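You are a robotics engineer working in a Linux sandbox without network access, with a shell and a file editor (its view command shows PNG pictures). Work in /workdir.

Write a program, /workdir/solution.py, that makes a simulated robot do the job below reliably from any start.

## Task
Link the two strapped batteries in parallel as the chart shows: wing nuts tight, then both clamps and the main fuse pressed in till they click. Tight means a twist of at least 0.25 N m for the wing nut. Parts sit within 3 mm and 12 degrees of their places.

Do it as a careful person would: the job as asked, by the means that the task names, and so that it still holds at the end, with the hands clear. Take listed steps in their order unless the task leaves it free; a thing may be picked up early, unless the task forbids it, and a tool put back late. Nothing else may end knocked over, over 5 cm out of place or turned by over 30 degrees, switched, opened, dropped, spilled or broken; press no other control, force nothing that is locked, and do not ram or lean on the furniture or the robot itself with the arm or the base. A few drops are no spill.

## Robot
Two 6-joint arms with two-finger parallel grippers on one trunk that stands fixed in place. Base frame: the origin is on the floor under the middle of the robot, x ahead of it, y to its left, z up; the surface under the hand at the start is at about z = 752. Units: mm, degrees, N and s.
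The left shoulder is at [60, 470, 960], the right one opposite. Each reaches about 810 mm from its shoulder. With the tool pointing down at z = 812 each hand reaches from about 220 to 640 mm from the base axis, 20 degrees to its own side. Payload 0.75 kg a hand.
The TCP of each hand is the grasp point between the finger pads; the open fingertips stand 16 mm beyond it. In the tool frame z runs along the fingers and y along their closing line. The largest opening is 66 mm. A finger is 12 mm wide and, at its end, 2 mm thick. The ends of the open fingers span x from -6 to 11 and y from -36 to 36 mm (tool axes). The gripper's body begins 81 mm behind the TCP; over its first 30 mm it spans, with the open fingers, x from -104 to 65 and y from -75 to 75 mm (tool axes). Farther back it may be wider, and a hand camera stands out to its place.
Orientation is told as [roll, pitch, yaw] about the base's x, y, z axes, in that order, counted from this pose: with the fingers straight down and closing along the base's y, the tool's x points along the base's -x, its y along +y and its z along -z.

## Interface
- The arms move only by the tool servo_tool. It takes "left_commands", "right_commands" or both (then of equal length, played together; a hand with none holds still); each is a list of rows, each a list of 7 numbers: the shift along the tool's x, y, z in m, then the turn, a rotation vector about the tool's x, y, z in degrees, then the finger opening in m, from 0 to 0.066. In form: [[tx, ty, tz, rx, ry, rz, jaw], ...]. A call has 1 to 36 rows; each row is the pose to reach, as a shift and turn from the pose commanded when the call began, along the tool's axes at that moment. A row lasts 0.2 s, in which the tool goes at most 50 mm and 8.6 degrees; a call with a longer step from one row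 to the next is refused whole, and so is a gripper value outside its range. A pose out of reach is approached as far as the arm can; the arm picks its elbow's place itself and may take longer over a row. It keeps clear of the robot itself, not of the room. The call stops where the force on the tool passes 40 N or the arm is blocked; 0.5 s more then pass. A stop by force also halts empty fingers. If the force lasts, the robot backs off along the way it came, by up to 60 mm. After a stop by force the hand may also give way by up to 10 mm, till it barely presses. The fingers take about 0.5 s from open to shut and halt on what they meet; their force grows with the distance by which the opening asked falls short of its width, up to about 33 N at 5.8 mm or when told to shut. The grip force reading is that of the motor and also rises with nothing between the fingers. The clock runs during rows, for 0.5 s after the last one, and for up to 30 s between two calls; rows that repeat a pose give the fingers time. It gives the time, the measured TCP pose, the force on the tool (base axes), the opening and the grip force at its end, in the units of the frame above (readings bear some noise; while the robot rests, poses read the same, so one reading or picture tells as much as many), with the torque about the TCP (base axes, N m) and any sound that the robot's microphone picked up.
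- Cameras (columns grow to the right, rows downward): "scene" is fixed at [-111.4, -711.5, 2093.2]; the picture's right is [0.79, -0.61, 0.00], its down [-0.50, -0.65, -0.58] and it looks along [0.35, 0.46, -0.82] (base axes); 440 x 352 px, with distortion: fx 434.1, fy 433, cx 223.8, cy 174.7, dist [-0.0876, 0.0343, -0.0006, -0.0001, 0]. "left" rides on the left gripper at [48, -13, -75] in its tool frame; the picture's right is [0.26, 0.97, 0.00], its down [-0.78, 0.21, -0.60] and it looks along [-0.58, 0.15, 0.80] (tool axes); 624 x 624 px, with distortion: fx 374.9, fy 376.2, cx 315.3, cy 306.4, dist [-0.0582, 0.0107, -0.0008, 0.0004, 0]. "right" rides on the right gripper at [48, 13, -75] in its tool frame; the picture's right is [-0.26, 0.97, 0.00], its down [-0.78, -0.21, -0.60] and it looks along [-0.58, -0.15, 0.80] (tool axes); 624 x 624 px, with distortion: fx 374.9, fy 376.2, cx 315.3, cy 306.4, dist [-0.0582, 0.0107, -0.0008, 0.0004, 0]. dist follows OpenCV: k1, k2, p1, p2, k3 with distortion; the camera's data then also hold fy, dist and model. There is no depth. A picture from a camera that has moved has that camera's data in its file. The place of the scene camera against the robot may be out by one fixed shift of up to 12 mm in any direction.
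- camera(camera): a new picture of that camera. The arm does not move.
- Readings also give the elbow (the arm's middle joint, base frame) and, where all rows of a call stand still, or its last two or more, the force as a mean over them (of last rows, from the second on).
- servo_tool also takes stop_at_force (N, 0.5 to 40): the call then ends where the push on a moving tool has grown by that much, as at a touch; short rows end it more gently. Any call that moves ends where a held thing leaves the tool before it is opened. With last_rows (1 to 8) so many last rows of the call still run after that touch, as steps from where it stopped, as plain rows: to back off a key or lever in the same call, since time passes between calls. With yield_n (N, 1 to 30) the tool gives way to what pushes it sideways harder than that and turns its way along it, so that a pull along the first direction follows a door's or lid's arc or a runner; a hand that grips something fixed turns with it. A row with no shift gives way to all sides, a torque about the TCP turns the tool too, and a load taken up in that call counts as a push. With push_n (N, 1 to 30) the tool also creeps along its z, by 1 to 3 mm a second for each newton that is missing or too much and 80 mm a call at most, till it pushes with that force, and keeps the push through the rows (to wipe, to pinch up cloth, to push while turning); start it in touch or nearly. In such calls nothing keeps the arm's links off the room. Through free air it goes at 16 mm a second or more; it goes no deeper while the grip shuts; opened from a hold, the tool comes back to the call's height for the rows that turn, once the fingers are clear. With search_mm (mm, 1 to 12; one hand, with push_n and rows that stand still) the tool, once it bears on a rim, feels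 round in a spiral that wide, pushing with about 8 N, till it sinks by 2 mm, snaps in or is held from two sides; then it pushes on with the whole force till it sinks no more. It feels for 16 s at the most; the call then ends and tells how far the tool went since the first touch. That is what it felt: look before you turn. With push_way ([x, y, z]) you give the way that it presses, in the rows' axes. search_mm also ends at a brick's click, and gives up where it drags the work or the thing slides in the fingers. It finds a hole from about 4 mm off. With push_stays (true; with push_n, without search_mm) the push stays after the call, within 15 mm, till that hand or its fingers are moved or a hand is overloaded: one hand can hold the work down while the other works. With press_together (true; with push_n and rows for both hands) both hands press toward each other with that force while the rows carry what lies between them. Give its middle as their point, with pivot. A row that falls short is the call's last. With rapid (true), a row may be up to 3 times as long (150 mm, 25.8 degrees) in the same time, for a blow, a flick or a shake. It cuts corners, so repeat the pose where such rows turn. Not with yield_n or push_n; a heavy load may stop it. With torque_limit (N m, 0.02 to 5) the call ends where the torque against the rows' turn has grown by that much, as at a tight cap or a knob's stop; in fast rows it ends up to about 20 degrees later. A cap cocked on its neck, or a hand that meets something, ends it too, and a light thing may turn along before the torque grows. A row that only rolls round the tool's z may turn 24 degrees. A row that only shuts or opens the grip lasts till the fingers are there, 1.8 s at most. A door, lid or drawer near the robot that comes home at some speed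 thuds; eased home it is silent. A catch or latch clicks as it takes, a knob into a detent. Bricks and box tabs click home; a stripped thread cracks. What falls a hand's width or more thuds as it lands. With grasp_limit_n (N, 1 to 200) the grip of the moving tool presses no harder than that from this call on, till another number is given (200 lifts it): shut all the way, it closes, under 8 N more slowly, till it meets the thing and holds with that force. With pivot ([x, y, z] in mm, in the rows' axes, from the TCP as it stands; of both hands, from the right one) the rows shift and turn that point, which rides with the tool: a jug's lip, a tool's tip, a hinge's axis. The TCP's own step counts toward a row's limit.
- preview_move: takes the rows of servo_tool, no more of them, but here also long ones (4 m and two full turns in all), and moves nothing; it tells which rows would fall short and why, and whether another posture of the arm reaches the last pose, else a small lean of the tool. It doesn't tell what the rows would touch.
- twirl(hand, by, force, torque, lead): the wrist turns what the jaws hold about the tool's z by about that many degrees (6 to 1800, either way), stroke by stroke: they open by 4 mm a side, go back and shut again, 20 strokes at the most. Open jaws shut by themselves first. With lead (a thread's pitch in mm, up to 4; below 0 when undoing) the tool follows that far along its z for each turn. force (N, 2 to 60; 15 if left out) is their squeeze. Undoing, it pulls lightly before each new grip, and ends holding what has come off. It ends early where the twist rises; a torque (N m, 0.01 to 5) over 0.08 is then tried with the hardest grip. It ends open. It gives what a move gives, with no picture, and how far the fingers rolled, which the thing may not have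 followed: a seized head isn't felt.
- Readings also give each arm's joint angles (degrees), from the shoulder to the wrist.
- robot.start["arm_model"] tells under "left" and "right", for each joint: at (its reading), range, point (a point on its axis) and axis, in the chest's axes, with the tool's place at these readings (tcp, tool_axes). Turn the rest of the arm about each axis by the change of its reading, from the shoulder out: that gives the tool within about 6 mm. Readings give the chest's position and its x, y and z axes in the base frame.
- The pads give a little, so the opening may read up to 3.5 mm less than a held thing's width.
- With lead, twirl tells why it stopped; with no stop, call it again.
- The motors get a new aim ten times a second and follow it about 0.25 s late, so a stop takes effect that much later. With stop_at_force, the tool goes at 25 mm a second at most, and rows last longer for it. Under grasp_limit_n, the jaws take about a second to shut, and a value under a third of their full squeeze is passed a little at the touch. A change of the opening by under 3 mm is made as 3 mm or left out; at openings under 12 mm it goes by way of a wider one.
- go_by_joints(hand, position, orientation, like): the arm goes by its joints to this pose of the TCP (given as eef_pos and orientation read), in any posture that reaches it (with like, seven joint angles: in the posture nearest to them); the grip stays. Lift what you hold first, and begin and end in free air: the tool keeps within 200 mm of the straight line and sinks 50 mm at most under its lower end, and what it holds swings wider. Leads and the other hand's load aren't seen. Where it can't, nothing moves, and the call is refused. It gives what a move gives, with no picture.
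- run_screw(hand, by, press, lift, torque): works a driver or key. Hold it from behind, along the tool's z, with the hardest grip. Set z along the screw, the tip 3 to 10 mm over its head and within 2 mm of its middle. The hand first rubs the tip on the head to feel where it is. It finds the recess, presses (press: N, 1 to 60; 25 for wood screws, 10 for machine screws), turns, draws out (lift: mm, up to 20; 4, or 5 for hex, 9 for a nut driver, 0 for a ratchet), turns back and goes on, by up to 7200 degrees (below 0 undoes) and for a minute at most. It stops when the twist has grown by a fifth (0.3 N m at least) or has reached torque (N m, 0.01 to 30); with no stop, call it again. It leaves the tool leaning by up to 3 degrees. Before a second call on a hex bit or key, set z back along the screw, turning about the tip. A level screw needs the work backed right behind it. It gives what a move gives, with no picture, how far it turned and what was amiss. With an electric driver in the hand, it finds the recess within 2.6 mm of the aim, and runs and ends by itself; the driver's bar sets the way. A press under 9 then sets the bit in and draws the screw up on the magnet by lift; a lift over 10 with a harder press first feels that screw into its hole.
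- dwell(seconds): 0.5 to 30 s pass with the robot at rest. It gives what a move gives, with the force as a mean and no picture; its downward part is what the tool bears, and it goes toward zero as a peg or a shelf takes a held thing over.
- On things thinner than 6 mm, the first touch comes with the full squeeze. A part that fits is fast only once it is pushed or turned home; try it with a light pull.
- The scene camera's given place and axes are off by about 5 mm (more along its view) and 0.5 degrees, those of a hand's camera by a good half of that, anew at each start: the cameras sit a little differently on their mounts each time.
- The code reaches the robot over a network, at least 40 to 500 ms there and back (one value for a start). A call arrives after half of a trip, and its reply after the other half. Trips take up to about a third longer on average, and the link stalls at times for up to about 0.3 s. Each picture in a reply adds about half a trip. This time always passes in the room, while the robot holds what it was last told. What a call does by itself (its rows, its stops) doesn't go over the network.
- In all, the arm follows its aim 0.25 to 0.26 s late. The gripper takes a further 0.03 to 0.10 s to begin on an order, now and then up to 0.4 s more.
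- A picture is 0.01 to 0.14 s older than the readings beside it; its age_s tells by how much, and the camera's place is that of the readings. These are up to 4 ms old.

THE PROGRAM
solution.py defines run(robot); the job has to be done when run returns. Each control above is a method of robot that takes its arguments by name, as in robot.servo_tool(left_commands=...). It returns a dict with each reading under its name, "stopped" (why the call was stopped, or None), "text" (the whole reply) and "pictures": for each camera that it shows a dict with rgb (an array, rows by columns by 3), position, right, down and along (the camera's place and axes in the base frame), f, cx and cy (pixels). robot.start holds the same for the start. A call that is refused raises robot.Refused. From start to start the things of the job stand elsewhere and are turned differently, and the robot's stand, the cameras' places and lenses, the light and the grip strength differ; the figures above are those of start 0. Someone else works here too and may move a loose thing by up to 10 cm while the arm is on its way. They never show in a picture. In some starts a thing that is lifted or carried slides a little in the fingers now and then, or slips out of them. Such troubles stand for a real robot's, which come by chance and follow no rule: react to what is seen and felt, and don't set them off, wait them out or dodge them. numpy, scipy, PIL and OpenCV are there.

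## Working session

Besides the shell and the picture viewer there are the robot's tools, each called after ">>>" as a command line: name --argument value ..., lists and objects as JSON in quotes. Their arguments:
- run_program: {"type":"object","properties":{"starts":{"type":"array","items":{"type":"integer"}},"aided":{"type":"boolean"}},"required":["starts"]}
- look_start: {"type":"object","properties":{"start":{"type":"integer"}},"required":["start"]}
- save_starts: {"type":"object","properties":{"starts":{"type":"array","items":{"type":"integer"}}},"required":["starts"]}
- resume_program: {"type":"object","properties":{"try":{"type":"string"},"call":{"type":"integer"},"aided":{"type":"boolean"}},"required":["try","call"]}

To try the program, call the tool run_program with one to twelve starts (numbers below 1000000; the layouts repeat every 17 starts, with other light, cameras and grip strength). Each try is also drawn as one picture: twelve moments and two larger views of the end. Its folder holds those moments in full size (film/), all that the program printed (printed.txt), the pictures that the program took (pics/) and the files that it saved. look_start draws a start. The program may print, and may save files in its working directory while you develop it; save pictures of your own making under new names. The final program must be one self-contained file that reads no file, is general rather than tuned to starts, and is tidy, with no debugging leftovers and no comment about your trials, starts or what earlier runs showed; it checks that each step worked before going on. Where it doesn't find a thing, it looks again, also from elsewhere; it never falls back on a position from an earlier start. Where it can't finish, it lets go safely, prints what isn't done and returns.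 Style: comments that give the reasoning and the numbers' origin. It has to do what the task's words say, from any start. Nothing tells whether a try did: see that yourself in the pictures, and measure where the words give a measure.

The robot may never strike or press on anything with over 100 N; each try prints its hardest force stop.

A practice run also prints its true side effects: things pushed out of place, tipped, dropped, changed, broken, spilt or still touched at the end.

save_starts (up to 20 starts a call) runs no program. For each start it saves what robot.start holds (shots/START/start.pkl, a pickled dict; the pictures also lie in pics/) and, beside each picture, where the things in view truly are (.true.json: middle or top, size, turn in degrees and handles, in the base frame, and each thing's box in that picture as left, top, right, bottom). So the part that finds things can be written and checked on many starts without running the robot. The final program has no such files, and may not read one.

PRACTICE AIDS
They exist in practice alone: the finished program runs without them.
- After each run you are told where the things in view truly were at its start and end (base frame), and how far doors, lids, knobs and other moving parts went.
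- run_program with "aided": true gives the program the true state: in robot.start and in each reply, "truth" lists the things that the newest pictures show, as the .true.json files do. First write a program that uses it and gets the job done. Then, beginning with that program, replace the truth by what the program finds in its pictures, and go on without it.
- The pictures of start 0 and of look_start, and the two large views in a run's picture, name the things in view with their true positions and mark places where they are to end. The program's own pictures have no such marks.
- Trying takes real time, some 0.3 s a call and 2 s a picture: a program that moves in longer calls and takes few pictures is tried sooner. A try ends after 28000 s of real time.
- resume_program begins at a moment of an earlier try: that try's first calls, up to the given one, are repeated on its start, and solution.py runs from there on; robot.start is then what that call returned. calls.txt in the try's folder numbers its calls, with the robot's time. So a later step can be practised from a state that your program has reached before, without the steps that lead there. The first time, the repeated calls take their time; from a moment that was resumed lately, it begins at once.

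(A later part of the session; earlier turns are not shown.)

```bash
cd /workdir; cat src/p1_geom.py src/p2_vision.py
```

```text
from collections import namedtuple

import cv2
import numpy as np
from scipy.optimize import least_squares, minimize
from scipy.spatial import ConvexHull
from scipy.spatial.transform import Rotation

# ------------------------------------------------------------------ poses
# A pose is a 4 x 4 matrix (mm). A small change of one is six numbers: a shift (mm) and a turn
# about its own origin (a rotation vector in degrees), both along the outer frame's axes.

X, Y, Z = np.eye(3)
HANDS = ("left", "right")
SIDE = {"left": 1.0, "right": -1.0}
DOWN = np.diag([-1.0, 1.0, -1.0])       # the tool's axes at orientation [0, 0, 0]
inv = np.linalg.inv
norm = np.linalg.norm


def unit(v):
    return v / np.maximum(norm(v, axis=-1, keepdims=True), 1e-9)


def turn(vector):
    return Rotation.from_rotvec(vector, degrees=True).as_matrix()


def turn_of(rotation):
    return Rotation.from_matrix(rotation).as_rotvec(degrees=True)


def pose(place=(0, 0, 0), rotation=np.eye(3)):
    result = np.eye(4)
    result[:3, :3], result[:3, 3] = rotation, place
    return result


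def upright(place, yaw=0.0):
    return pose(place, turn(Z * yaw))


def at(frame, points):
    return np.asarray(points, float) @ frame[:3, :3].T + frame[:3, 3]


def shifted(frame, shift):
    return pose(frame[:3, 3] + shift, frame[:3, :3])


def nudged(frame, change):
    return pose(frame[:3, 3] + change[:3], turn(change[3:]) @ frame[:3, :3])


def change_to(start, end):
    return np.r_[end[:3, 3] - start[:3, 3], turn_of(end[:3, :3] @ start[:3, :3].T)]


def turned_about(frame, point, vector):
    rotation = turn(vector)
    return pose(point + rotation @ (frame[:3, 3] - point), rotation @ frame[:3, :3])


def heading(vector):
    return np.degrees(np.arctan2(vector[1], vector[0]))


def way(yaw):
    return turn(Z * yaw)[:, 0]


def wrap(angle, period=360.0):
    return (angle + period / 2) % period - period / 2


def angle_between(a, b):
    return np.degrees(np.arccos(np.clip(unit(a) @ unit(b), -1, 1)))


def in_axes(covariance, rotation):
    """The covariance of a pose change, given along the rotation's axes, in the outer frame's."""
    both = np.kron(np.eye(2), rotation)
    return both @ covariance @ both.T


def carried(covariance, offset):
    """The covariance of a pose change, told about a point this far from its origin."""
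    lever = np.eye(6)
    lever[:3, 3:] = np.cross(np.radians(np.eye(3)), offset).T
    return lever @ covariance @ lever.T


def spread(*sigmas):
    return np.diag(np.square(sigmas, dtype=float))


# ------------------------------------------------------------------ the arms' kinematics
# Lengths and joint ranges from robot.start["arm_model"]; the joint that never moves is left out.

UPPER_ARM, FOREARM, WRIST_TO_TCP = np.array([60.0, 0.0, 300.0]), 300.0, 199.7
FULL_REACH = norm(UPPER_ARM) + FOREARM
JOINT_LOW = np.array([-175, -104, 2, -175, -105, -175])
JOINT_HIGH = np.array([175, 70, 178, 175, 126, 175])


def shoulder(hand):
    return np.array([60.0, 470.0 * SIDE[hand], 960.0])


def _about_y(angle):
    return np.array([[np.cos(angle), 0, np.sin(angle)], [0, 1, 0], [-np.sin(angle), 0, np.cos(angle)]])


def _about_z(angle):
    return np.array([[np.cos(angle), -np.sin(angle), 0], [np.sin(angle), np.cos(angle), 0], [0, 0, 1]])


def forward(hand, joints):
    q, sense = np.radians(joints), -SIDE[hand]
    upper = _about_z(sense * q[0]) @ _about_y(q[1])
    lower = upper @ _about_y(q[2])
    tool = lower @ _about_z(sense * q[3]) @ _about_y(q[4]) @ _about_z(sense * q[5])
    return pose(shoulder(hand) + upper @ UPPER_ARM + lower[:, 2] * FOREARM + tool[:, 2] * WRIST_TO_TCP, tool)


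def stretch(hand, tool):
    """The distance from the shoulder to the wrist."""
    return norm(tool[:3, 3] - tool[:3, 2] * WRIST_TO_TCP - shoulder(hand))


def backward(hand, tool):
    """The joints for a pose, elbow up; beyond the reach, those of the stretched arm."""
    wrist = tool[:3, 3] - tool[:3, 2] * WRIST_TO_TCP - shoulder(hand)
    upper, crank, sense = norm(UPPER_ARM), np.arctan2(UPPER_ARM[0], UPPER_ARM[2]), -SIDE[hand]
    bend = np.arccos(np.clip((wrist @ wrist - upper ** 2 - FOREARM ** 2) / (2 * upper * FOREARM), -1, 1))
    swing = np.arctan2(wrist[1], wrist[0])
    lean = (np.arctan2(norm(wrist[:2]), wrist[2]) - crank
            - np.arctan2(FOREARM * np.sin(bend), upper + FOREARM * np.cos(bend)))
    rest = (_about_z(swing) @ _about_y(lean + bend + crank)).T @ tool[:3, :3]
    return np.degrees([sense * swing, lean, bend + crank, sense * np.arctan2(rest[1, 2], rest[0, 2]),
                       np.arccos(np.clip(rest[2, 2], -1, 1)), sense * np.arctan2(rest[2, 1], -rest[2, 0])])


def aimed(place, yaw=0.0, tilt=0.0, toward=None):
    """A tool pose: fingers down, turned by yaw, then leant so that they point out toward a heading."""
    lean = turn(np.cross(way(yaw if toward is None else toward), Z) * tilt)
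    return pose(place, lean @ turn(Z * yaw) @ DOWN)


# ------------------------------------------------------------------ shapes and their edges
# Things are found by laying a wire model over a picture and pulling its edges onto the picture's.
# An edge's kind says how its inner side differs from its outer one.

ANY, LIGHT, DARK, RED, YELLOW, BLUE, UNRED, UNYELLOW, HIDDEN = range(9)
KIND_CHANNEL = np.array([0, 0, 0, 1, 2, 2, 1, 2])       # brightness, redness, yellowness
KIND_SIGN = np.array([0, 1, -1, 1, 1, -1, -1, -1])
CHANNELS = np.array([[0.33, 0.34, 0.33], [1.0, -1.0, 0.0], [0.5, 0.5, -1.0]], np.float32)


class Shape:
    """Edge samples plus the convex solids that may hide them."""

    def __init__(self, step=2.0):
        self.step = step
        self.rows, self.cones, self.solids = [], [], []

    def _add(self, points, tangent, out, face1, face2, outline, crease):
        vectors = np.broadcast_arrays(points, tangent, out, face1, face2)
        self.rows.append(np.c_[np.hstack(vectors), np.tile([outline, crease], (len(points), 1))])

    def _fractions(self, length, step=None):
        count = max(1, int(round(length / (step or self.step))))
        return (np.arange(count)[:, None] + 0.5) / count

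    def line(self, a, b, out, kind, step=None):
        """An edge that shows from every side."""
        a, b = np.asarray(a, float), np.asarray(b, float)
        self._add(a + (b - a) * self._fractions(norm(b - a), step), unit(b - a), out, 0 * Z, 0 * Z, kind, kind)
        return self

    def mark(self, corners, kind, sides=None, step=None):
        """A flat figure that faces up, its corners listed counter-clockwise."""
        corners = np.asarray(corners, float)
        for i in sides or range(len(corners)):
            a, b = corners[i], corners[(i + 1) % len(corners)]
            self._add(a + (b - a) * self._fractions(norm(b - a), step), unit(b - a),
                      np.cross(unit(b - a), Z), Z, -Z, kind, HIDDEN)
        return self

    def rim(self, centre, face, radius, outline, crease=ANY, wall=1, step=None, arc=(0, 360)):
        """The round edge of a face: its outer edge (wall 1), a hole's (-1) or a flat mark's (0)."""
        face = unit(np.asarray(face, float))
        first = X if abs(face[0]) < 0.9 else Z
        span = np.radians(arc[1] - arc[0])
        angles = np.radians(arc[0]) + span * self._fractions(span * radius, step)
        radial = np.cos(angles) * first + np.sin(angles) * np.cross(face, first)
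        self._add(centre + radius * radial, np.cross(face, radial), radial, face,
                  radial if wall > 0 else -face, outline, crease)
        return self

    def cone(self, a, b, radius_a, radius_b, kind, solid=True, step=None):
        """The side of a cylinder or cone; its outline depends on the eye's place."""
        a, b = np.asarray(a, float), np.asarray(b, float)
        if kind != HIDDEN:
            self.cones.append((a, b, radius_a, radius_b, kind, self._fractions(norm(b - a), step)))
        if solid:
            axis = unit(b - a)
            first = X if abs(axis[0]) < 0.9 else Z
            angles = np.arange(12)[:, None] * np.pi / 6
            radial = np.cos(angles) * first + np.sin(angles) * np.cross(axis, first)
            self.block(np.r_[a + radius_a * radial, b + radius_b * radial], HIDDEN, HIDDEN)
        return self

    def block(self, corners, outline, crease=ANY, step=None, keep=None):
        """A convex solid; keep(points) picks the part of its edges that is really there."""
        corners = np.asarray(corners, float)
        hull = ConvexHull(corners)
        self.solids.append(np.unique(hull.equations.round(6), axis=0))
        if outline == HIDDEN and crease == HIDDEN:
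            return self
        edges = {}
        for i, triangle in enumerate(hull.simplices):
            for k, j in enumerate(hull.neighbors[i]):
                if j > i and hull.equations[i, :3] @ hull.equations[j, :3] < 0.95:
                    edges[tuple(sorted(np.delete(triangle, k)))] = hull.equations[[i, j], :3]
        for (i, j), faces in sorted(edges.items()):
            a, b = corners[i], corners[j]
            points = a + (b - a) * self._fractions(norm(b - a), step)
            points = points[keep(points)] if keep else points
            self._add(points, unit(b - a), faces.sum(0), *faces, outline, crease)
        return self

    def samples(self, eye):
        """Points, tangents, outward directions and kinds of the edges, seen from the eye."""
        rows = np.concatenate(self.rows) if self.rows else np.zeros((0, 17))
        to_eye = unit(eye - rows[:, :3])
        facing = [(rows[:, k:k + 3] * to_eye).sum(1) for k in (9, 12)]
        kinds = np.where(np.minimum(*facing) > 0.08, rows[:, 16], rows[:, 15])
        kinds[(np.maximum(*facing) < 0.08) & rows[:, 9:12].any(1)] = HIDDEN
        parts = [np.c_[rows[:, :9], kinds]]
        for a, b, radius_a, radius_b, kind, fractions in self.cones:
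            axis = unit(b - a)
            across = eye - a - axis * ((eye - a) @ axis)
            radius_at_eye = radius_a + (radius_b - radius_a) * ((eye - a) @ axis) / norm(b - a)
            lean = radius_at_eye / max(norm(across), 1e-6)
            for side in (1, -1):
                radial = (np.clip(lean, -1, 1) * unit(across)
                          + side * np.sqrt(max(0, 1 - lean ** 2)) * np.cross(axis, unit(across)))
                start, end = a + radius_a * radial, b + radius_b * radial
                rest = np.r_[unit(end - start), radial, kind if abs(lean) < 0.7 else HIDDEN]
                parts.append(np.c_[start + (end - start) * fractions, np.tile(rest, (len(fractions), 1))])
        rows = np.concatenate(parts)
        return rows[:, :3], rows[:, 3:6], rows[:, 6:9], rows[:, 9].astype(int)

    def hides(self, eye, points, margin=-0.25):
        """Which of the points lie behind a solid, grown by the margin."""
        hidden = np.zeros(len(points), bool)
        for planes in self.solids:
            start = planes[:, :3] @ eye + planes[:, 3] - margin
            rate = (points - eye) @ planes[:, :3].T
            with np.errstate(divide="ignore", invalid="ignore"):
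                crossing = -start / rate
            enters = np.where(rate < 0, crossing, 0).max(1)
            leaves = np.where(rate >= 0, crossing, 1).min(1)
            hidden |= np.maximum(enters, 0) < np.minimum(leaves, 1)
        return hidden


def box(xs, ys, zs):
    return np.array([(x, y, z) for x in xs for y in ys for z in zs], float)


def rectangle(x0, x1, y0, y1, z):
    return np.array([(x0, y0, z), (x1, y0, z), (x1, y1, z), (x0, y1, z)], float)


# A fitted pose; share is the part of the visible edge samples that found their edge, count their number.
Match = namedtuple("Match", "pose information share count")


class Picture:
    """One camera picture, with the search for edges in it. Points are in the camera's frame."""

    def __init__(self, data):
        self.rgb = np.ascontiguousarray(data["rgb"])
        self.focal = np.array([data["f"], data.get("fy", data["f"])])
        self.centre = np.array([data["cx"], data["cy"]])
        self.dist = np.array(data.get("dist", np.zeros(5)), float)
        self.size = np.array(self.rgb.shape[1::-1])
        self.channels = cv2.GaussianBlur(self.rgb.astype(np.float32), (0, 0), 0.7) @ CHANNELS.T
        self._slopes = {}
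        self.screens = []                # (shape, its pose in the camera's frame, margin): in the way

    def pixels(self, points):
        flat = points[..., :2] / np.maximum(points[..., 2:], 5.0)
        x, y = flat[..., 0], flat[..., 1]
        k1, k2, p1, p2 = self.dist[:4]
        r2 = np.minimum(x * x + y * y, 2.0)
        skew = np.stack([2 * p1 * x * y + p2 * (r2 + 2 * x * x), p1 * (r2 + 2 * y * y) + 2 * p2 * x * y], -1)
        return (flat * (1 + k1 * r2 + k2 * r2 ** 2)[..., None] + skew) * self.focal + self.centre

    def rays(self, pixels):
        matrix = np.array([[self.focal[0], 0, self.centre[0]], [0, self.focal[1], self.centre[1]], [0, 0, 1]])
        flat = cv2.undistortPoints(np.asarray(pixels, float).reshape(-1, 1, 2), matrix, self.dist)[:, 0]
        return np.c_[flat, np.ones(len(flat))]

    def shows(self, points, border=4):
        pixels = self.pixels(points)
        seen = (points[:, 2] > 20) & (pixels > border).all(1) & (pixels < self.size - 1 - border).all(1)
        for shape, frame, margin in self.screens:
            back = inv(frame)
            seen[seen] = ~shape.hides(back[:3, 3], at(back, points[seen]), margin)
        return seen

    def outline(self, shape, frame):
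        """The shape's visible edge samples: index, point, pixel, outward normal in the picture, kind."""
        eye = inv(frame)[:3, 3]
        points, tangents, outs, kinds = shape.samples(eye)
        index = np.flatnonzero((kinds != HIDDEN) & self.shows(at(frame, points)))
        index = index[~shape.hides(eye, points[index])]
        pixels, ahead, beside = (self.pixels(at(frame, points[index] + 0.2 * step))
                                 for step in (0, tangents[index], outs[index]))
        normals = unit(ahead - pixels)[:, ::-1] * [1, -1]
        normals *= np.where((normals * (beside - pixels)).sum(1) < 0, -1, 1)[:, None]
        return index, points[index], pixels, normals, kinds[index]

    def edges(self, pixels, normals, kinds, reach):
        """For each sample, how far along its normal the likeliest edge lies, and how clear it is (0 to 1)."""
        half = int(np.ceil(reach)) + 2
        steps = np.arange(-half, half + 1.0)
        tangents = normals[:, ::-1] * [1, -1]
        grid = pixels[:, None] + steps[:, None] * normals[:, None]
        profile = np.mean([cv2.remap(self.channels, (grid + side * tangents[:, None]).astype(np.float32), None,
                                     cv2.INTER_LINEAR, borderMode=cv2.BORDER_REPLICATE)
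                           for side in (-1.3, 0, 1.3)], 0)
        rows = np.arange(len(pixels))
        values = profile[rows, :, KIND_CHANNEL[kinds]]
        # Contrast as a share of the brightness there, so that shade and sunlight weigh alike.
        fall = (values[:, :-2] - values[:, 2:]) / (profile[:, :, 0].mean(1, keepdims=True) + 25)
        fall = np.where(KIND_SIGN[kinds, None] == 0, abs(fall), fall * KIND_SIGN[kinds, None])
        middle = fall[:, 1:-1]
        peaks = (middle >= fall[:, :-2]) & (middle > fall[:, 2:]) & (middle > 0)
        merit = peaks * np.sqrt(abs(middle)) * np.exp(-0.7 * (steps[2:-2] / reach) ** 2)
        best = merit.argmax(1)
        before, top, after = (fall[rows, best + k] for k in range(3))
        offset = steps[best + 2] + np.clip(0.5 * (after - before) / np.maximum(2 * top - before - after, 1e-6), -1, 1)
        # Grain makes steps of about 2 %; from 8 % on an edge is beyond doubt.
        return offset, np.clip((top - 0.02) / 0.06, 0, 1) * peaks[rows, best]

    def slopes(self, blur):
        """The channels' gradients at this blur, as shares of the brightness."""
        if blur not in self._slopes:
            smooth = cv2.GaussianBlur(self.channels, (0, 0), blur)
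            level = cv2.GaussianBlur(self.channels[..., :1], (0, 0), 2 * blur)[..., None] + 25
            self._slopes[blur] = np.stack([2 * blur * np.gradient(smooth, axis=k) / level for k in (1, 0)], -1)
        return self._slopes[blur]

    def _motion(self, frame, points):
        """How the points' pixels move with each of the six changes of the pose."""
        placed = at(frame, points)
        moves = [np.tile(axis, (len(points), 1)) for axis in np.eye(3)]
        moves += [np.cross(np.radians(axis), placed - frame[:3, 3]) for axis in np.eye(3)]
        return (self.pixels(placed + 0.01 * np.array(moves)) - self.pixels(placed)).transpose(1, 2, 0) / 0.01

    def candidates(self, shape, guess, covariance, keep):
        """Likely poses near the guess, from random tries on the blurred picture, and how near they are (px)."""
        _, points, pixels, normals, kinds = self.outline(shape, guess)
        if len(points) < 8:
            return [], 0
        some = np.linspace(0, len(points) - 1, min(len(points), 90)).astype(int)
        points, pixels, normals, kinds = points[some], pixels[some], normals[some], kinds[some]
        root = np.linalg.cholesky(covariance + 1e-9 * np.eye(6))
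        motion = self._motion(guess, points) @ root
        doubt = np.median(norm(np.einsum("ni,nik->nk", normals, motion), axis=1))
        if doubt < 2:
            return [guess], 2 + 1.5 * doubt
        blur = 1.5 if doubt < 12 else 2.5
        slopes = self.slopes(blur)
        random = np.random.default_rng(0)

        def merit(tries):
            moved = pixels + (tries @ motion.reshape(-1, 6).T).reshape(len(tries), -1, 2)
            u, v = np.clip(np.rint(moved), 0, self.size - 1).astype(int).transpose(2, 0, 1)
            slope = slopes[v, u, KIND_CHANNEL[kinds]]
            fall = -(slope * normals).sum(-1)
            fall = np.where(KIND_SIGN[kinds] == 0, abs(fall), fall * KIND_SIGN[kinds])
            askew = abs(slope[..., 0] * normals[:, 1] - slope[..., 1] * normals[:, 0])
            return np.sqrt(np.clip((fall - askew) / 0.2, 0, 1)).mean(1) - 0.003 * (tries ** 2).sum(1)

        tries = 1.2 * random.standard_normal((int(np.clip(25 * doubt ** 2, 600, 9000)), 6))
        best = tries[np.argsort(-merit(tries))[:24]]
        for scatter in (0.25, 0.15, 0.08):
            near = best[:, None] + scatter * random.standard_normal((len(best), 50, 6))
            near[:, 0] = best
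            best = near[np.arange(len(best)), merit(near.reshape(-1, 6)).reshape(len(best), -1).argmax(1)]
        chosen = []
        for one in best[np.argsort(-merit(best))]:
            if all(norm(motion @ (one - other), axis=1).mean() > 2 * blur for other in chosen):
                chosen.append(one)
        return [nudged(guess, root @ one) for one in chosen[:keep]], 2.5 * blur

    def refine(self, shape, frame, guess, covariance, reach):
        """Pulls the pose onto the edges. Gives it with its information matrix and the edges' support."""
        prior = inv(covariance + 1e-9 * np.eye(6))
        for reach in (reach, max(0.6 * reach, 2.5), 2.5, 2.0):
            _, points, pixels, normals, kinds = self.outline(shape, frame)
            if len(points) < 8:
                return Match(frame, np.zeros((6, 6)), 0.0, 0.0)
            offsets, clear = self.edges(pixels, normals, kinds, reach)
            motion = np.einsum("ni,nik->nk", normals, self._motion(frame, points))
            step = np.zeros(6)
            for softness in (1.0, 0.5, 0.3, 0.3):
                # Neighbouring samples err together: each counts for 0.7 px, and 80 of them at most.
                weights = clear / (1 + ((offsets - motion @ step) / (softness * reach)) ** 2) ** 2
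                weights *= min(1, 80 / len(points)) / 0.7 ** 2
                information = motion.T @ (motion * weights[:, None])
                step = np.linalg.solve(information + prior,
                                       motion.T @ (weights * offsets) + prior @ change_to(frame, guess))
            frame = nudged(frame, step)
        support = clear * np.exp(-((offsets - motion @ step) / 1.3) ** 2)
        return Match(frame, information, support.mean(), support.sum())

    def match(self, shape, guesses, covariance, keep=3):
        """The shape's best pose near any of the guesses."""
        best = Match(guesses[0], np.zeros((6, 6)), 0.0, 0.0)
        for guess in guesses:
            starts, reach = self.candidates(shape, guess, covariance, keep)
            for start in starts:
                found = self.refine(shape, start, guess, covariance, reach)
                if found.share * np.sqrt(found.count) > best.share * np.sqrt(best.count):
                    best = found
        return best
```

```bash
cd /workdir; cat src/p3_models.py src/p4_calib.py src/p5_motion.py src/p6_job.py
```

```text
# ------------------------------------------------------------------ the things' shapes (mm)
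# Sizes were measured from calibrated close-up pictures of the parts.

# The battery pair's frame: between the four studs, level with the washers' tops; the + end is at -x.
STUD_X, POST_X, TERMINAL_Y = 135.0, 75.0, 100.0
STUD_HEIGHT, POST_HEIGHT = 13.0, 17.0
TABLE_BELOW_WASHERS = 178.0


def battery_shape():
    shape = Shape(4.0)
    long, half = 13.8, 3.3
    plus = np.array([(long, -half), (long, half), (half, half)])
    plus = np.concatenate([plus @ turn(Z * -90 * k)[:2, :2] for k in range(4)])
    for y in (TERMINAL_Y, -TERMINAL_Y):
        for end in (1, -1):
            stud, post = np.array([end * STUD_X, y, 0]), np.array([end * POST_X, y, 0])
            shape.rim(stud, Z, 10.72, YELLOW, wall=0, step=2.5)
            shape.cone(stud, stud + Z * 11.8, 4.04, 4.04, UNYELLOW, step=2.5)
            shape.cone(post, post + Z * 16, 7.9, 7.9, HIDDEN).rim(post + Z * 16, Z, 7.9, LIGHT, LIGHT, step=2.5)
        shape.mark(rectangle(-141, -64.5, y - 15.2, y + 15.2, -0.25), RED, [0, 2])
        shape.mark(rectangle(-149.9, -55.5, y - 6, y + 6, -0.25), RED, [1, 3])
        shape.mark(np.c_[plus + [-STUD_X, y + 55], np.full(12, -1.7)], RED, step=3)
        shape.mark(rectangle(STUD_X - 3.45, STUD_X + 3.45, y + 41.1, y + 68.9, -1.7), LIGHT, step=3)
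        shape.mark(rectangle(-12.5, 13.1, y - 70, y + 70, 11), BLUE, [1, 3], step=8)
    return shape


FINGER_TIP_Z = 16.0
FINGER_TIP_X = (0.0, 10.0)


def finger_shape(opening):
    """Both fingers in the tool's frame. Their inner faces lean, so that the tips meet first."""
    shape = Shape()
    far, near = (np.array([x, 0, FINGER_TIP_Z]) for x in FINGER_TIP_X)
    far_root, near_root = far + [-14.7, 4.0, -40], near + [8.0, 18.1, -40]
    wedge = np.array([far, near, far + 2.6 * (far_root - far), near + 1.5 * (near_root - near),
                      near + [9.2, 5.6, -56], far + [-38, 45, -104], near + [9, 45, -104], near + [9, 10, -104]])
    bulge = box((0, near[0] + 12), (6, 42), (-40, -85))
    for mirror in ([1, 1, 1], [1, -1, 1]):
        def put(points):
            return (points + Y * opening / 2) * mirror
        for a, b, out in ((far, near, Z), (far, far_root, -X - Y), (near + 0.3 * Y, near_root, X + Y)):
            shape.line(put(a + 0.05 * (b - a)), put(b - 0.05 * (b - a)), out * mirror, DARK, step=2.0)
        shape.block(put(wedge), HIDDEN, HIDDEN).block(put(bulge), HIDDEN, HIDDEN)
    return shape


BATTERIES = battery_shape()


# ------------------------------------------------------------------ calibration
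# The motors read each joint with a fixed error (degrees at the wrist), and each hand camera sits a
# few mm off its given place. A Kalman filter learns both, with the batteries' pose, from every
# picture that shows the batteries or the fingers.

ARM_NOISE = spread(0.5, 0.5, 0.5, 0.12, 0.12, 0.12)     # what fixed errors leave unexplained


class Calibration:
    JOINTS = {"left": slice(0, 6), "right": slice(12, 18)}
    MOUNT = {"left": slice(6, 12), "right": slice(18, 24)}
    BANK = slice(24, 28)                                # x, y, z and yaw of the battery pair

    def __init__(self, mounts):
        self.given_mounts = mounts
        # The task puts the batteries' tray at about z = 752; they are 166 mm high.
        self.state = np.r_[np.zeros(24), 450.0, 0.0, 918.0, 0.0]
        arm = [0.6, 0.7, 0.9, 2.5, 2.5, 2.5, 2.5, 2.5, 2.5, 0.35, 0.35, 0.35]
        self.covariance = spread(*arm, *arm, 150, 150, 3, 5)

    def true_tool(self, hand, read, joints, state=None):
        errors = (self.state if state is None else state)[self.JOINTS[hand]]
        return forward(hand, joints + errors) @ inv(forward(hand, joints)) @ read

    def read_tool(self, hand, tool):
        """What the motors read when the tool truly has this pose."""
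        joints = backward(hand, tool)
        return forward(hand, joints - self.state[self.JOINTS[hand]]) @ inv(forward(hand, joints)) @ tool

    def mount(self, hand, state=None):
        return nudged(self.given_mounts[hand], (self.state if state is None else state)[self.MOUNT[hand]])

    def bank(self, state=None):
        x, y, z, yaw = (self.state if state is None else state)[self.BANK]
        return upright((x, y, z), yaw)

    def _slope(self, model, state):
        frame = model(state)
        steps = 1e-3 * np.eye(len(state))
        return frame, np.array([change_to(frame, model(state + step)) for step in steps]).T / 1e-3

    def expect(self, model):
        """The pose that model(state) gives, with its covariance."""
        frame, slope = self._slope(model, self.state)
        return frame, slope @ self.covariance @ slope.T

    def learn(self, model, match, noise):
        """Takes in a measured pose, unless it lies far outside what is known (6 sigma)."""
        weight = match.information @ inv(np.eye(6) + noise @ match.information)
        known, state = inv(self.covariance), self.state
        for _ in range(3):
            frame, slope = self._slope(model, state)
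            total = known + slope.T @ weight @ slope
            miss = change_to(frame, match.pose)
            step = np.linalg.solve(total, slope.T @ weight @ miss + known @ (self.state - state))
            state, miss = state + step, miss - slope @ step
        surprise = miss @ weight @ miss + (state - self.state) @ known @ (state - self.state)
        if surprise < 36:
            self.state, self.covariance = state, inv(total)
        return surprise < 36


class View(Picture):
    """A hand camera's picture, placed in the base frame by the calibration."""

    def __init__(self, data, calibration, hand, read, joints, opening):
        super().__init__(data)
        self.calibration, self.hand, self.read, self.joints = calibration, hand, read, joints
        self.fingers = finger_shape(opening)
        self._place()

    def _camera(self, state=None):
        return (self.calibration.true_tool(self.hand, self.read, self.joints, state)
                @ self.calibration.mount(self.hand, state))

    def _place(self):
        self.tool = self.calibration.true_tool(self.hand, self.read, self.joints)
        self.camera = self._camera()
        self.screens[:1] = [(self.fingers, inv(self.calibration.mount(self.hand)), 1.0)]

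    def learn_fingers(self):
        """Measures the camera's seat on the fingers' outline; that needs a light ground behind them."""
        def model(state):
            return inv(self.calibration.mount(self.hand, state))
        guess, covariance = self.calibration.expect(model)
        noise = spread(0.2, 0.2, 0.3, 0.5, 0.5, 0.5)
        screens, self.screens = self.screens, []
        found = self.match(self.fingers, [guess], covariance + noise)
        self.screens = screens
        learnt = found.share > 0.5 and self.calibration.learn(model, found, noise)
        self._place()
        return learnt

    def _bank_model(self, state):
        return inv(self._camera(state)) @ self.calibration.bank(state)

    def bank_match(self, start=None):
        guess, covariance = self.calibration.expect(self._bank_model)
        covariance = covariance + 4 * carried(ARM_NOISE, guess[:3, 3])
        if start is not None:
            return self.refine(BATTERIES, self.refine(BATTERIES, start, guess, covariance, 16).pose,
                               guess, covariance, 6)
        return self.match(BATTERIES, [guess], covariance)

    def learn_bank(self, found=None):
        found = found or self.bank_match()
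        learnt = (found.share > 0.45 and found.count > 20 and self.calibration.learn(
            self._bank_model, found, carried(ARM_NOISE, found.pose[:3, 3])))
        self._place()
        return learnt

    def find(self, shape, guesses, covariance, keep=3):
        """Fits a shape near guesses in the base frame; the match's pose is in the base frame too."""
        back = inv(self.camera)
        found = self.match(shape, [back @ guess for guess in guesses], in_axes(covariance, back[:3, :3]), keep)
        return found._replace(pose=self.camera @ found.pose,
                              information=in_axes(found.information, self.camera[:3, :3]))

    def on_level(self, pixels, height):
        """Where the rays through these pixels meet a level plane."""
        rays = self.rays(pixels) @ self.camera[:3, :3].T
        return self.camera[:3, 3] + rays * (height - self.camera[2, 3]) / np.minimum(rays[:, 2:], -1e-3)

    def colour_masks(self):
        """Red and yellow pixels, judged by hue so that the light's strength doesn't matter."""
        r, g, b = cv2.GaussianBlur(self.rgb.astype(np.float32), (0, 0), 1.0).transpose(2, 0, 1)
        red = (r > 1.55 * g + 8) & (g - b < 0.25 * (r - b))
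        yellow = (g > 1.4 * b + 8) & (r > 0.95 * g) & (r < 1.6 * g)
        return red, yellow

    def first_bank_match(self):
        """Finds the batteries anywhere in the picture by their two brass washers on red plates."""
        red, yellow = self.colour_masks()
        count, _, stats, centres = cv2.connectedComponentsWithStats(yellow.astype(np.uint8))
        washers = []
        for (left, top, width, height, area), centre in zip(stats[1:], centres[1:]):
            around = np.s_[max(0, top - 8):top + height + 8, max(0, left - 8):left + width + 8]
            if area > 50 and red[around].mean() > 0.15:
                washers.append(self.on_level(centre, self.calibration.bank()[2, 3])[0])
        best = None
        for left in washers:
            for right in washers:
                yaw = heading(left - right) - 90
                if abs(norm(left - right) - 2 * TERMINAL_Y) < 35 and abs(yaw) < 30:
                    start = upright((left + right) / 2 + way(yaw) * STUD_X, yaw)
                    # A camera that is not yet calibrated misjudges the distance; the washers' spacing tells it.
                    start = inv(self.camera) @ start
                    middle = at(start, -X * STUD_X)
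                    found = self.bank_match(shifted(start, middle * (2 * TERMINAL_Y / norm(left - right) - 1)))
                    if best is None or found.count > best.count:
                        best = found
        return best


# ------------------------------------------------------------------ moving the arms

class Trouble(Exception):
    """A step didn't work out."""


def read_pose(reply, hand):
    rotation = Rotation.from_euler("xyz", reply[hand + "_orientation"], degrees=True).as_matrix()
    return pose(reply[hand + "_eef_pos"], rotation @ DOWN)


def camera_pose(picture):
    axes = np.array([picture["right"], picture["down"], picture["along"]]).T
    return pose(picture["position"], Rotation.from_matrix(axes).as_matrix())


def between(start, end, fraction):
    return nudged(start, fraction * change_to(start, end))


class Rig:
    """The robot with its latest readings and its calibration."""

    def __init__(self, robot):
        self.robot = robot
        self.reply = robot.start
        self.calibration = Calibration({
            hand: inv(read_pose(robot.start, hand)) @ camera_pose(robot.start["pictures"][hand]) for hand in HANDS})
        self.left, self.right = Arm(self, "left"), Arm(self, "right")

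    def call(self, name, **arguments):
        try:
            self.reply = getattr(self.robot, name)(**arguments)
        except self.robot.Refused as refusal:
            raise Trouble(f"the robot refused a move: {refusal}") from refusal
        return self.reply

    def play(self, paths, **options):
        """Sends {arm: [(commanded pose, opening)]} in calls of up to 36 rows. Gives why it stopped, or None."""
        length = max(len(path) for path in paths.values())
        paths = {arm: path + path[-1:] * (length - len(path)) for arm, path in paths.items()}
        for first in range(0, length, 36):
            rows = {arm.hand + "_commands": [arm.row(*step) for step in path[first:first + 36]]
                    for arm, path in paths.items()}
            stopped = self.call("servo_tool", **rows, **options)["stopped"]
            for arm, path in paths.items():
                arm.commanded, arm.jaw = path[first:first + 36][-1]
                # After a stop, or a call that steers by itself, the command is near where the arm is.
                lost = stopped or "push_n" in options or "yield_n" in options
                if lost or norm(change_to(arm.commanded, arm.read)[:3]) > 18:
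                    arm.commanded = arm.read
            if stopped:
                return stopped
        return None


class Arm:
    """One arm. Poses are true ones (calibrated), apart from read and commanded, which are the motors'."""

    def __init__(self, rig, hand):
        self.rig, self.hand, self.side = rig, hand, SIDE[hand]
        self.commanded, self.jaw = self.read, min(self.opening, 66.0)

    @property
    def read(self):
        return read_pose(self.rig.reply, self.hand)

    @property
    def joints(self):
        return np.delete(np.array(self.rig.reply[self.hand + "_joint angles"], float), 2)

    @property
    def opening(self):
        return self.rig.reply[self.hand + "_gripper_width"]

    @property
    def force(self):
        return np.array(self.rig.reply[self.hand + "_contact_force"], float)

    @property
    def tool(self):
        return self.rig.calibration.true_tool(self.hand, self.read, self.joints)

    def look(self):
        picture = self.rig.robot.camera(camera=self.hand)["pictures"][self.hand]
        return View(picture, self.rig.calibration, self.hand, self.read, self.joints, self.opening)

    def row(self, command, jaw):
        step = inv(self.commanded) @ command
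        return [float(v) for v in (*step[:3, 3] / 1000, *turn_of(step[:3, :3]), np.clip(jaw, 0, 66) / 1000)]

    def steps(self, commands, jaw=None, speed=40.0, spin=8.0):
        """Rows through these commanded poses, of at most speed mm and spin degrees each."""
        path, last = [], self.commanded
        for command in commands:
            change = change_to(last, command)
            roll = abs(change[3:] @ last[:3, 2])
            # A row that only rolls about the tool's z may turn nearly three times as far.
            only_rolls = norm(change[:3]) < 1e-3 and norm(change[3:]) - roll < 1e-6
            count = max(1, norm(change[:3]) / speed, norm(change[3:]) / (spin if only_rolls else min(spin, 8.0)))
            count = int(np.ceil(count - 1e-6))
            path += [(between(last, command, k / count), self.jaw if jaw is None else jaw)
                     for k in range(1, count + 1)]
            last = command
        return path

    def path(self, targets, **how):
        return self.steps([self.rig.calibration.read_tool(self.hand, target) for target in targets], **how)

    def go(self, *targets, jaw=None, speed=40.0, **options):
        return self.rig.play({self: self.path(targets, jaw=jaw, speed=speed)}, **options)

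    def correction(self, target):
        """The command that takes the tool from where it truly is to the target, keeping the present lag."""
        return nudged(self.commanded, change_to(self.tool, target))

    def nudge(self, target, jaw=None, speed=40.0, **options):
        return self.rig.play({self: self.steps([self.correction(target)], jaw, speed)}, **options)

    def settle(self, target, point=(5.0, 0.0, 12.0), tolerance=0.8, tries=5):
        """Corrects sag and friction until a point of the tool is at its place. Gives the miss."""
        for attempt in range(tries + 1):
            miss = at(target, point) - at(self.tool, point)
            if norm(miss) < tolerance and (attempt or norm(change_to(self.tool, target)[3:]) < 1) or attempt == tries:
                return miss
            self.nudge(target if attempt < 2 else shifted(self.tool, miss))

    def grip(self, jaw, **options):
        return self.rig.play({self: [(self.commanded, jaw)]}, **options)


# ------------------------------------------------------------------ the job

TRAVEL_Z = 1030.0


class Job:
    def __init__(self, robot):
        self.rig = Rig(robot)
        self.left, self.right = self.rig.left, self.rig.right

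    @property
    def bank(self):
        return self.rig.calibration.bank()

    @property
    def table(self):
        return self.bank[2, 3] - TABLE_BELOW_WASHERS

    def park_pose(self, arm):
        return aimed((330, 430 * arm.side, 1070), yaw=0, tilt=0)

    def calibrate(self):
        self.rig.play({arm: arm.path([self.park_pose(arm)], jaw=66) for arm in (self.left, self.right)})
        for arm in (self.left, self.right):
            view = arm.look()
            print('fingers', view.learn_fingers(), self.rig.calibration.state[Calibration.MOUNT[arm.hand]])
        for arm in (self.left, self.right):
            for y in (10, -70, 100):
                arm.go(aimed((285, y, 1130), yaw=-15 * arm.side, tilt=12))
                view = arm.look()
                found = view.first_bank_match()
                print('first', found and found[2:])
                if found and found.share > 0.7 and view.learn_bank(found):
                    break
            else:
                raise Trouble("the batteries were not found")
            s = arm.side
            for place, yaw, tilt, toward in (((-150, 110 * s, 130), -70 * s, 0, 0), ((-170, 90 * s, 90), 50 * s, 15, 50 * s),
                                             ((0, 130 * s, 90), -10 * s, 30, -35 * s), ((-160, 100 * s, 70), -15 * s, 5, 0)):
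                arm.go(aimed(at(self.bank, place), yaw, tilt, toward))
                view = arm.look()
                found = view.bank_match()
                print('bank', round(found.share, 2), int(found.count), view.learn_bank(found), self.rig.calibration.state[24:], self.rig.calibration.state[Calibration.JOINTS[arm.hand]])
            arm.go(self.park_pose(arm))
        print(self.rig.calibration.state, np.sqrt(np.diag(self.rig.calibration.covariance)))
```

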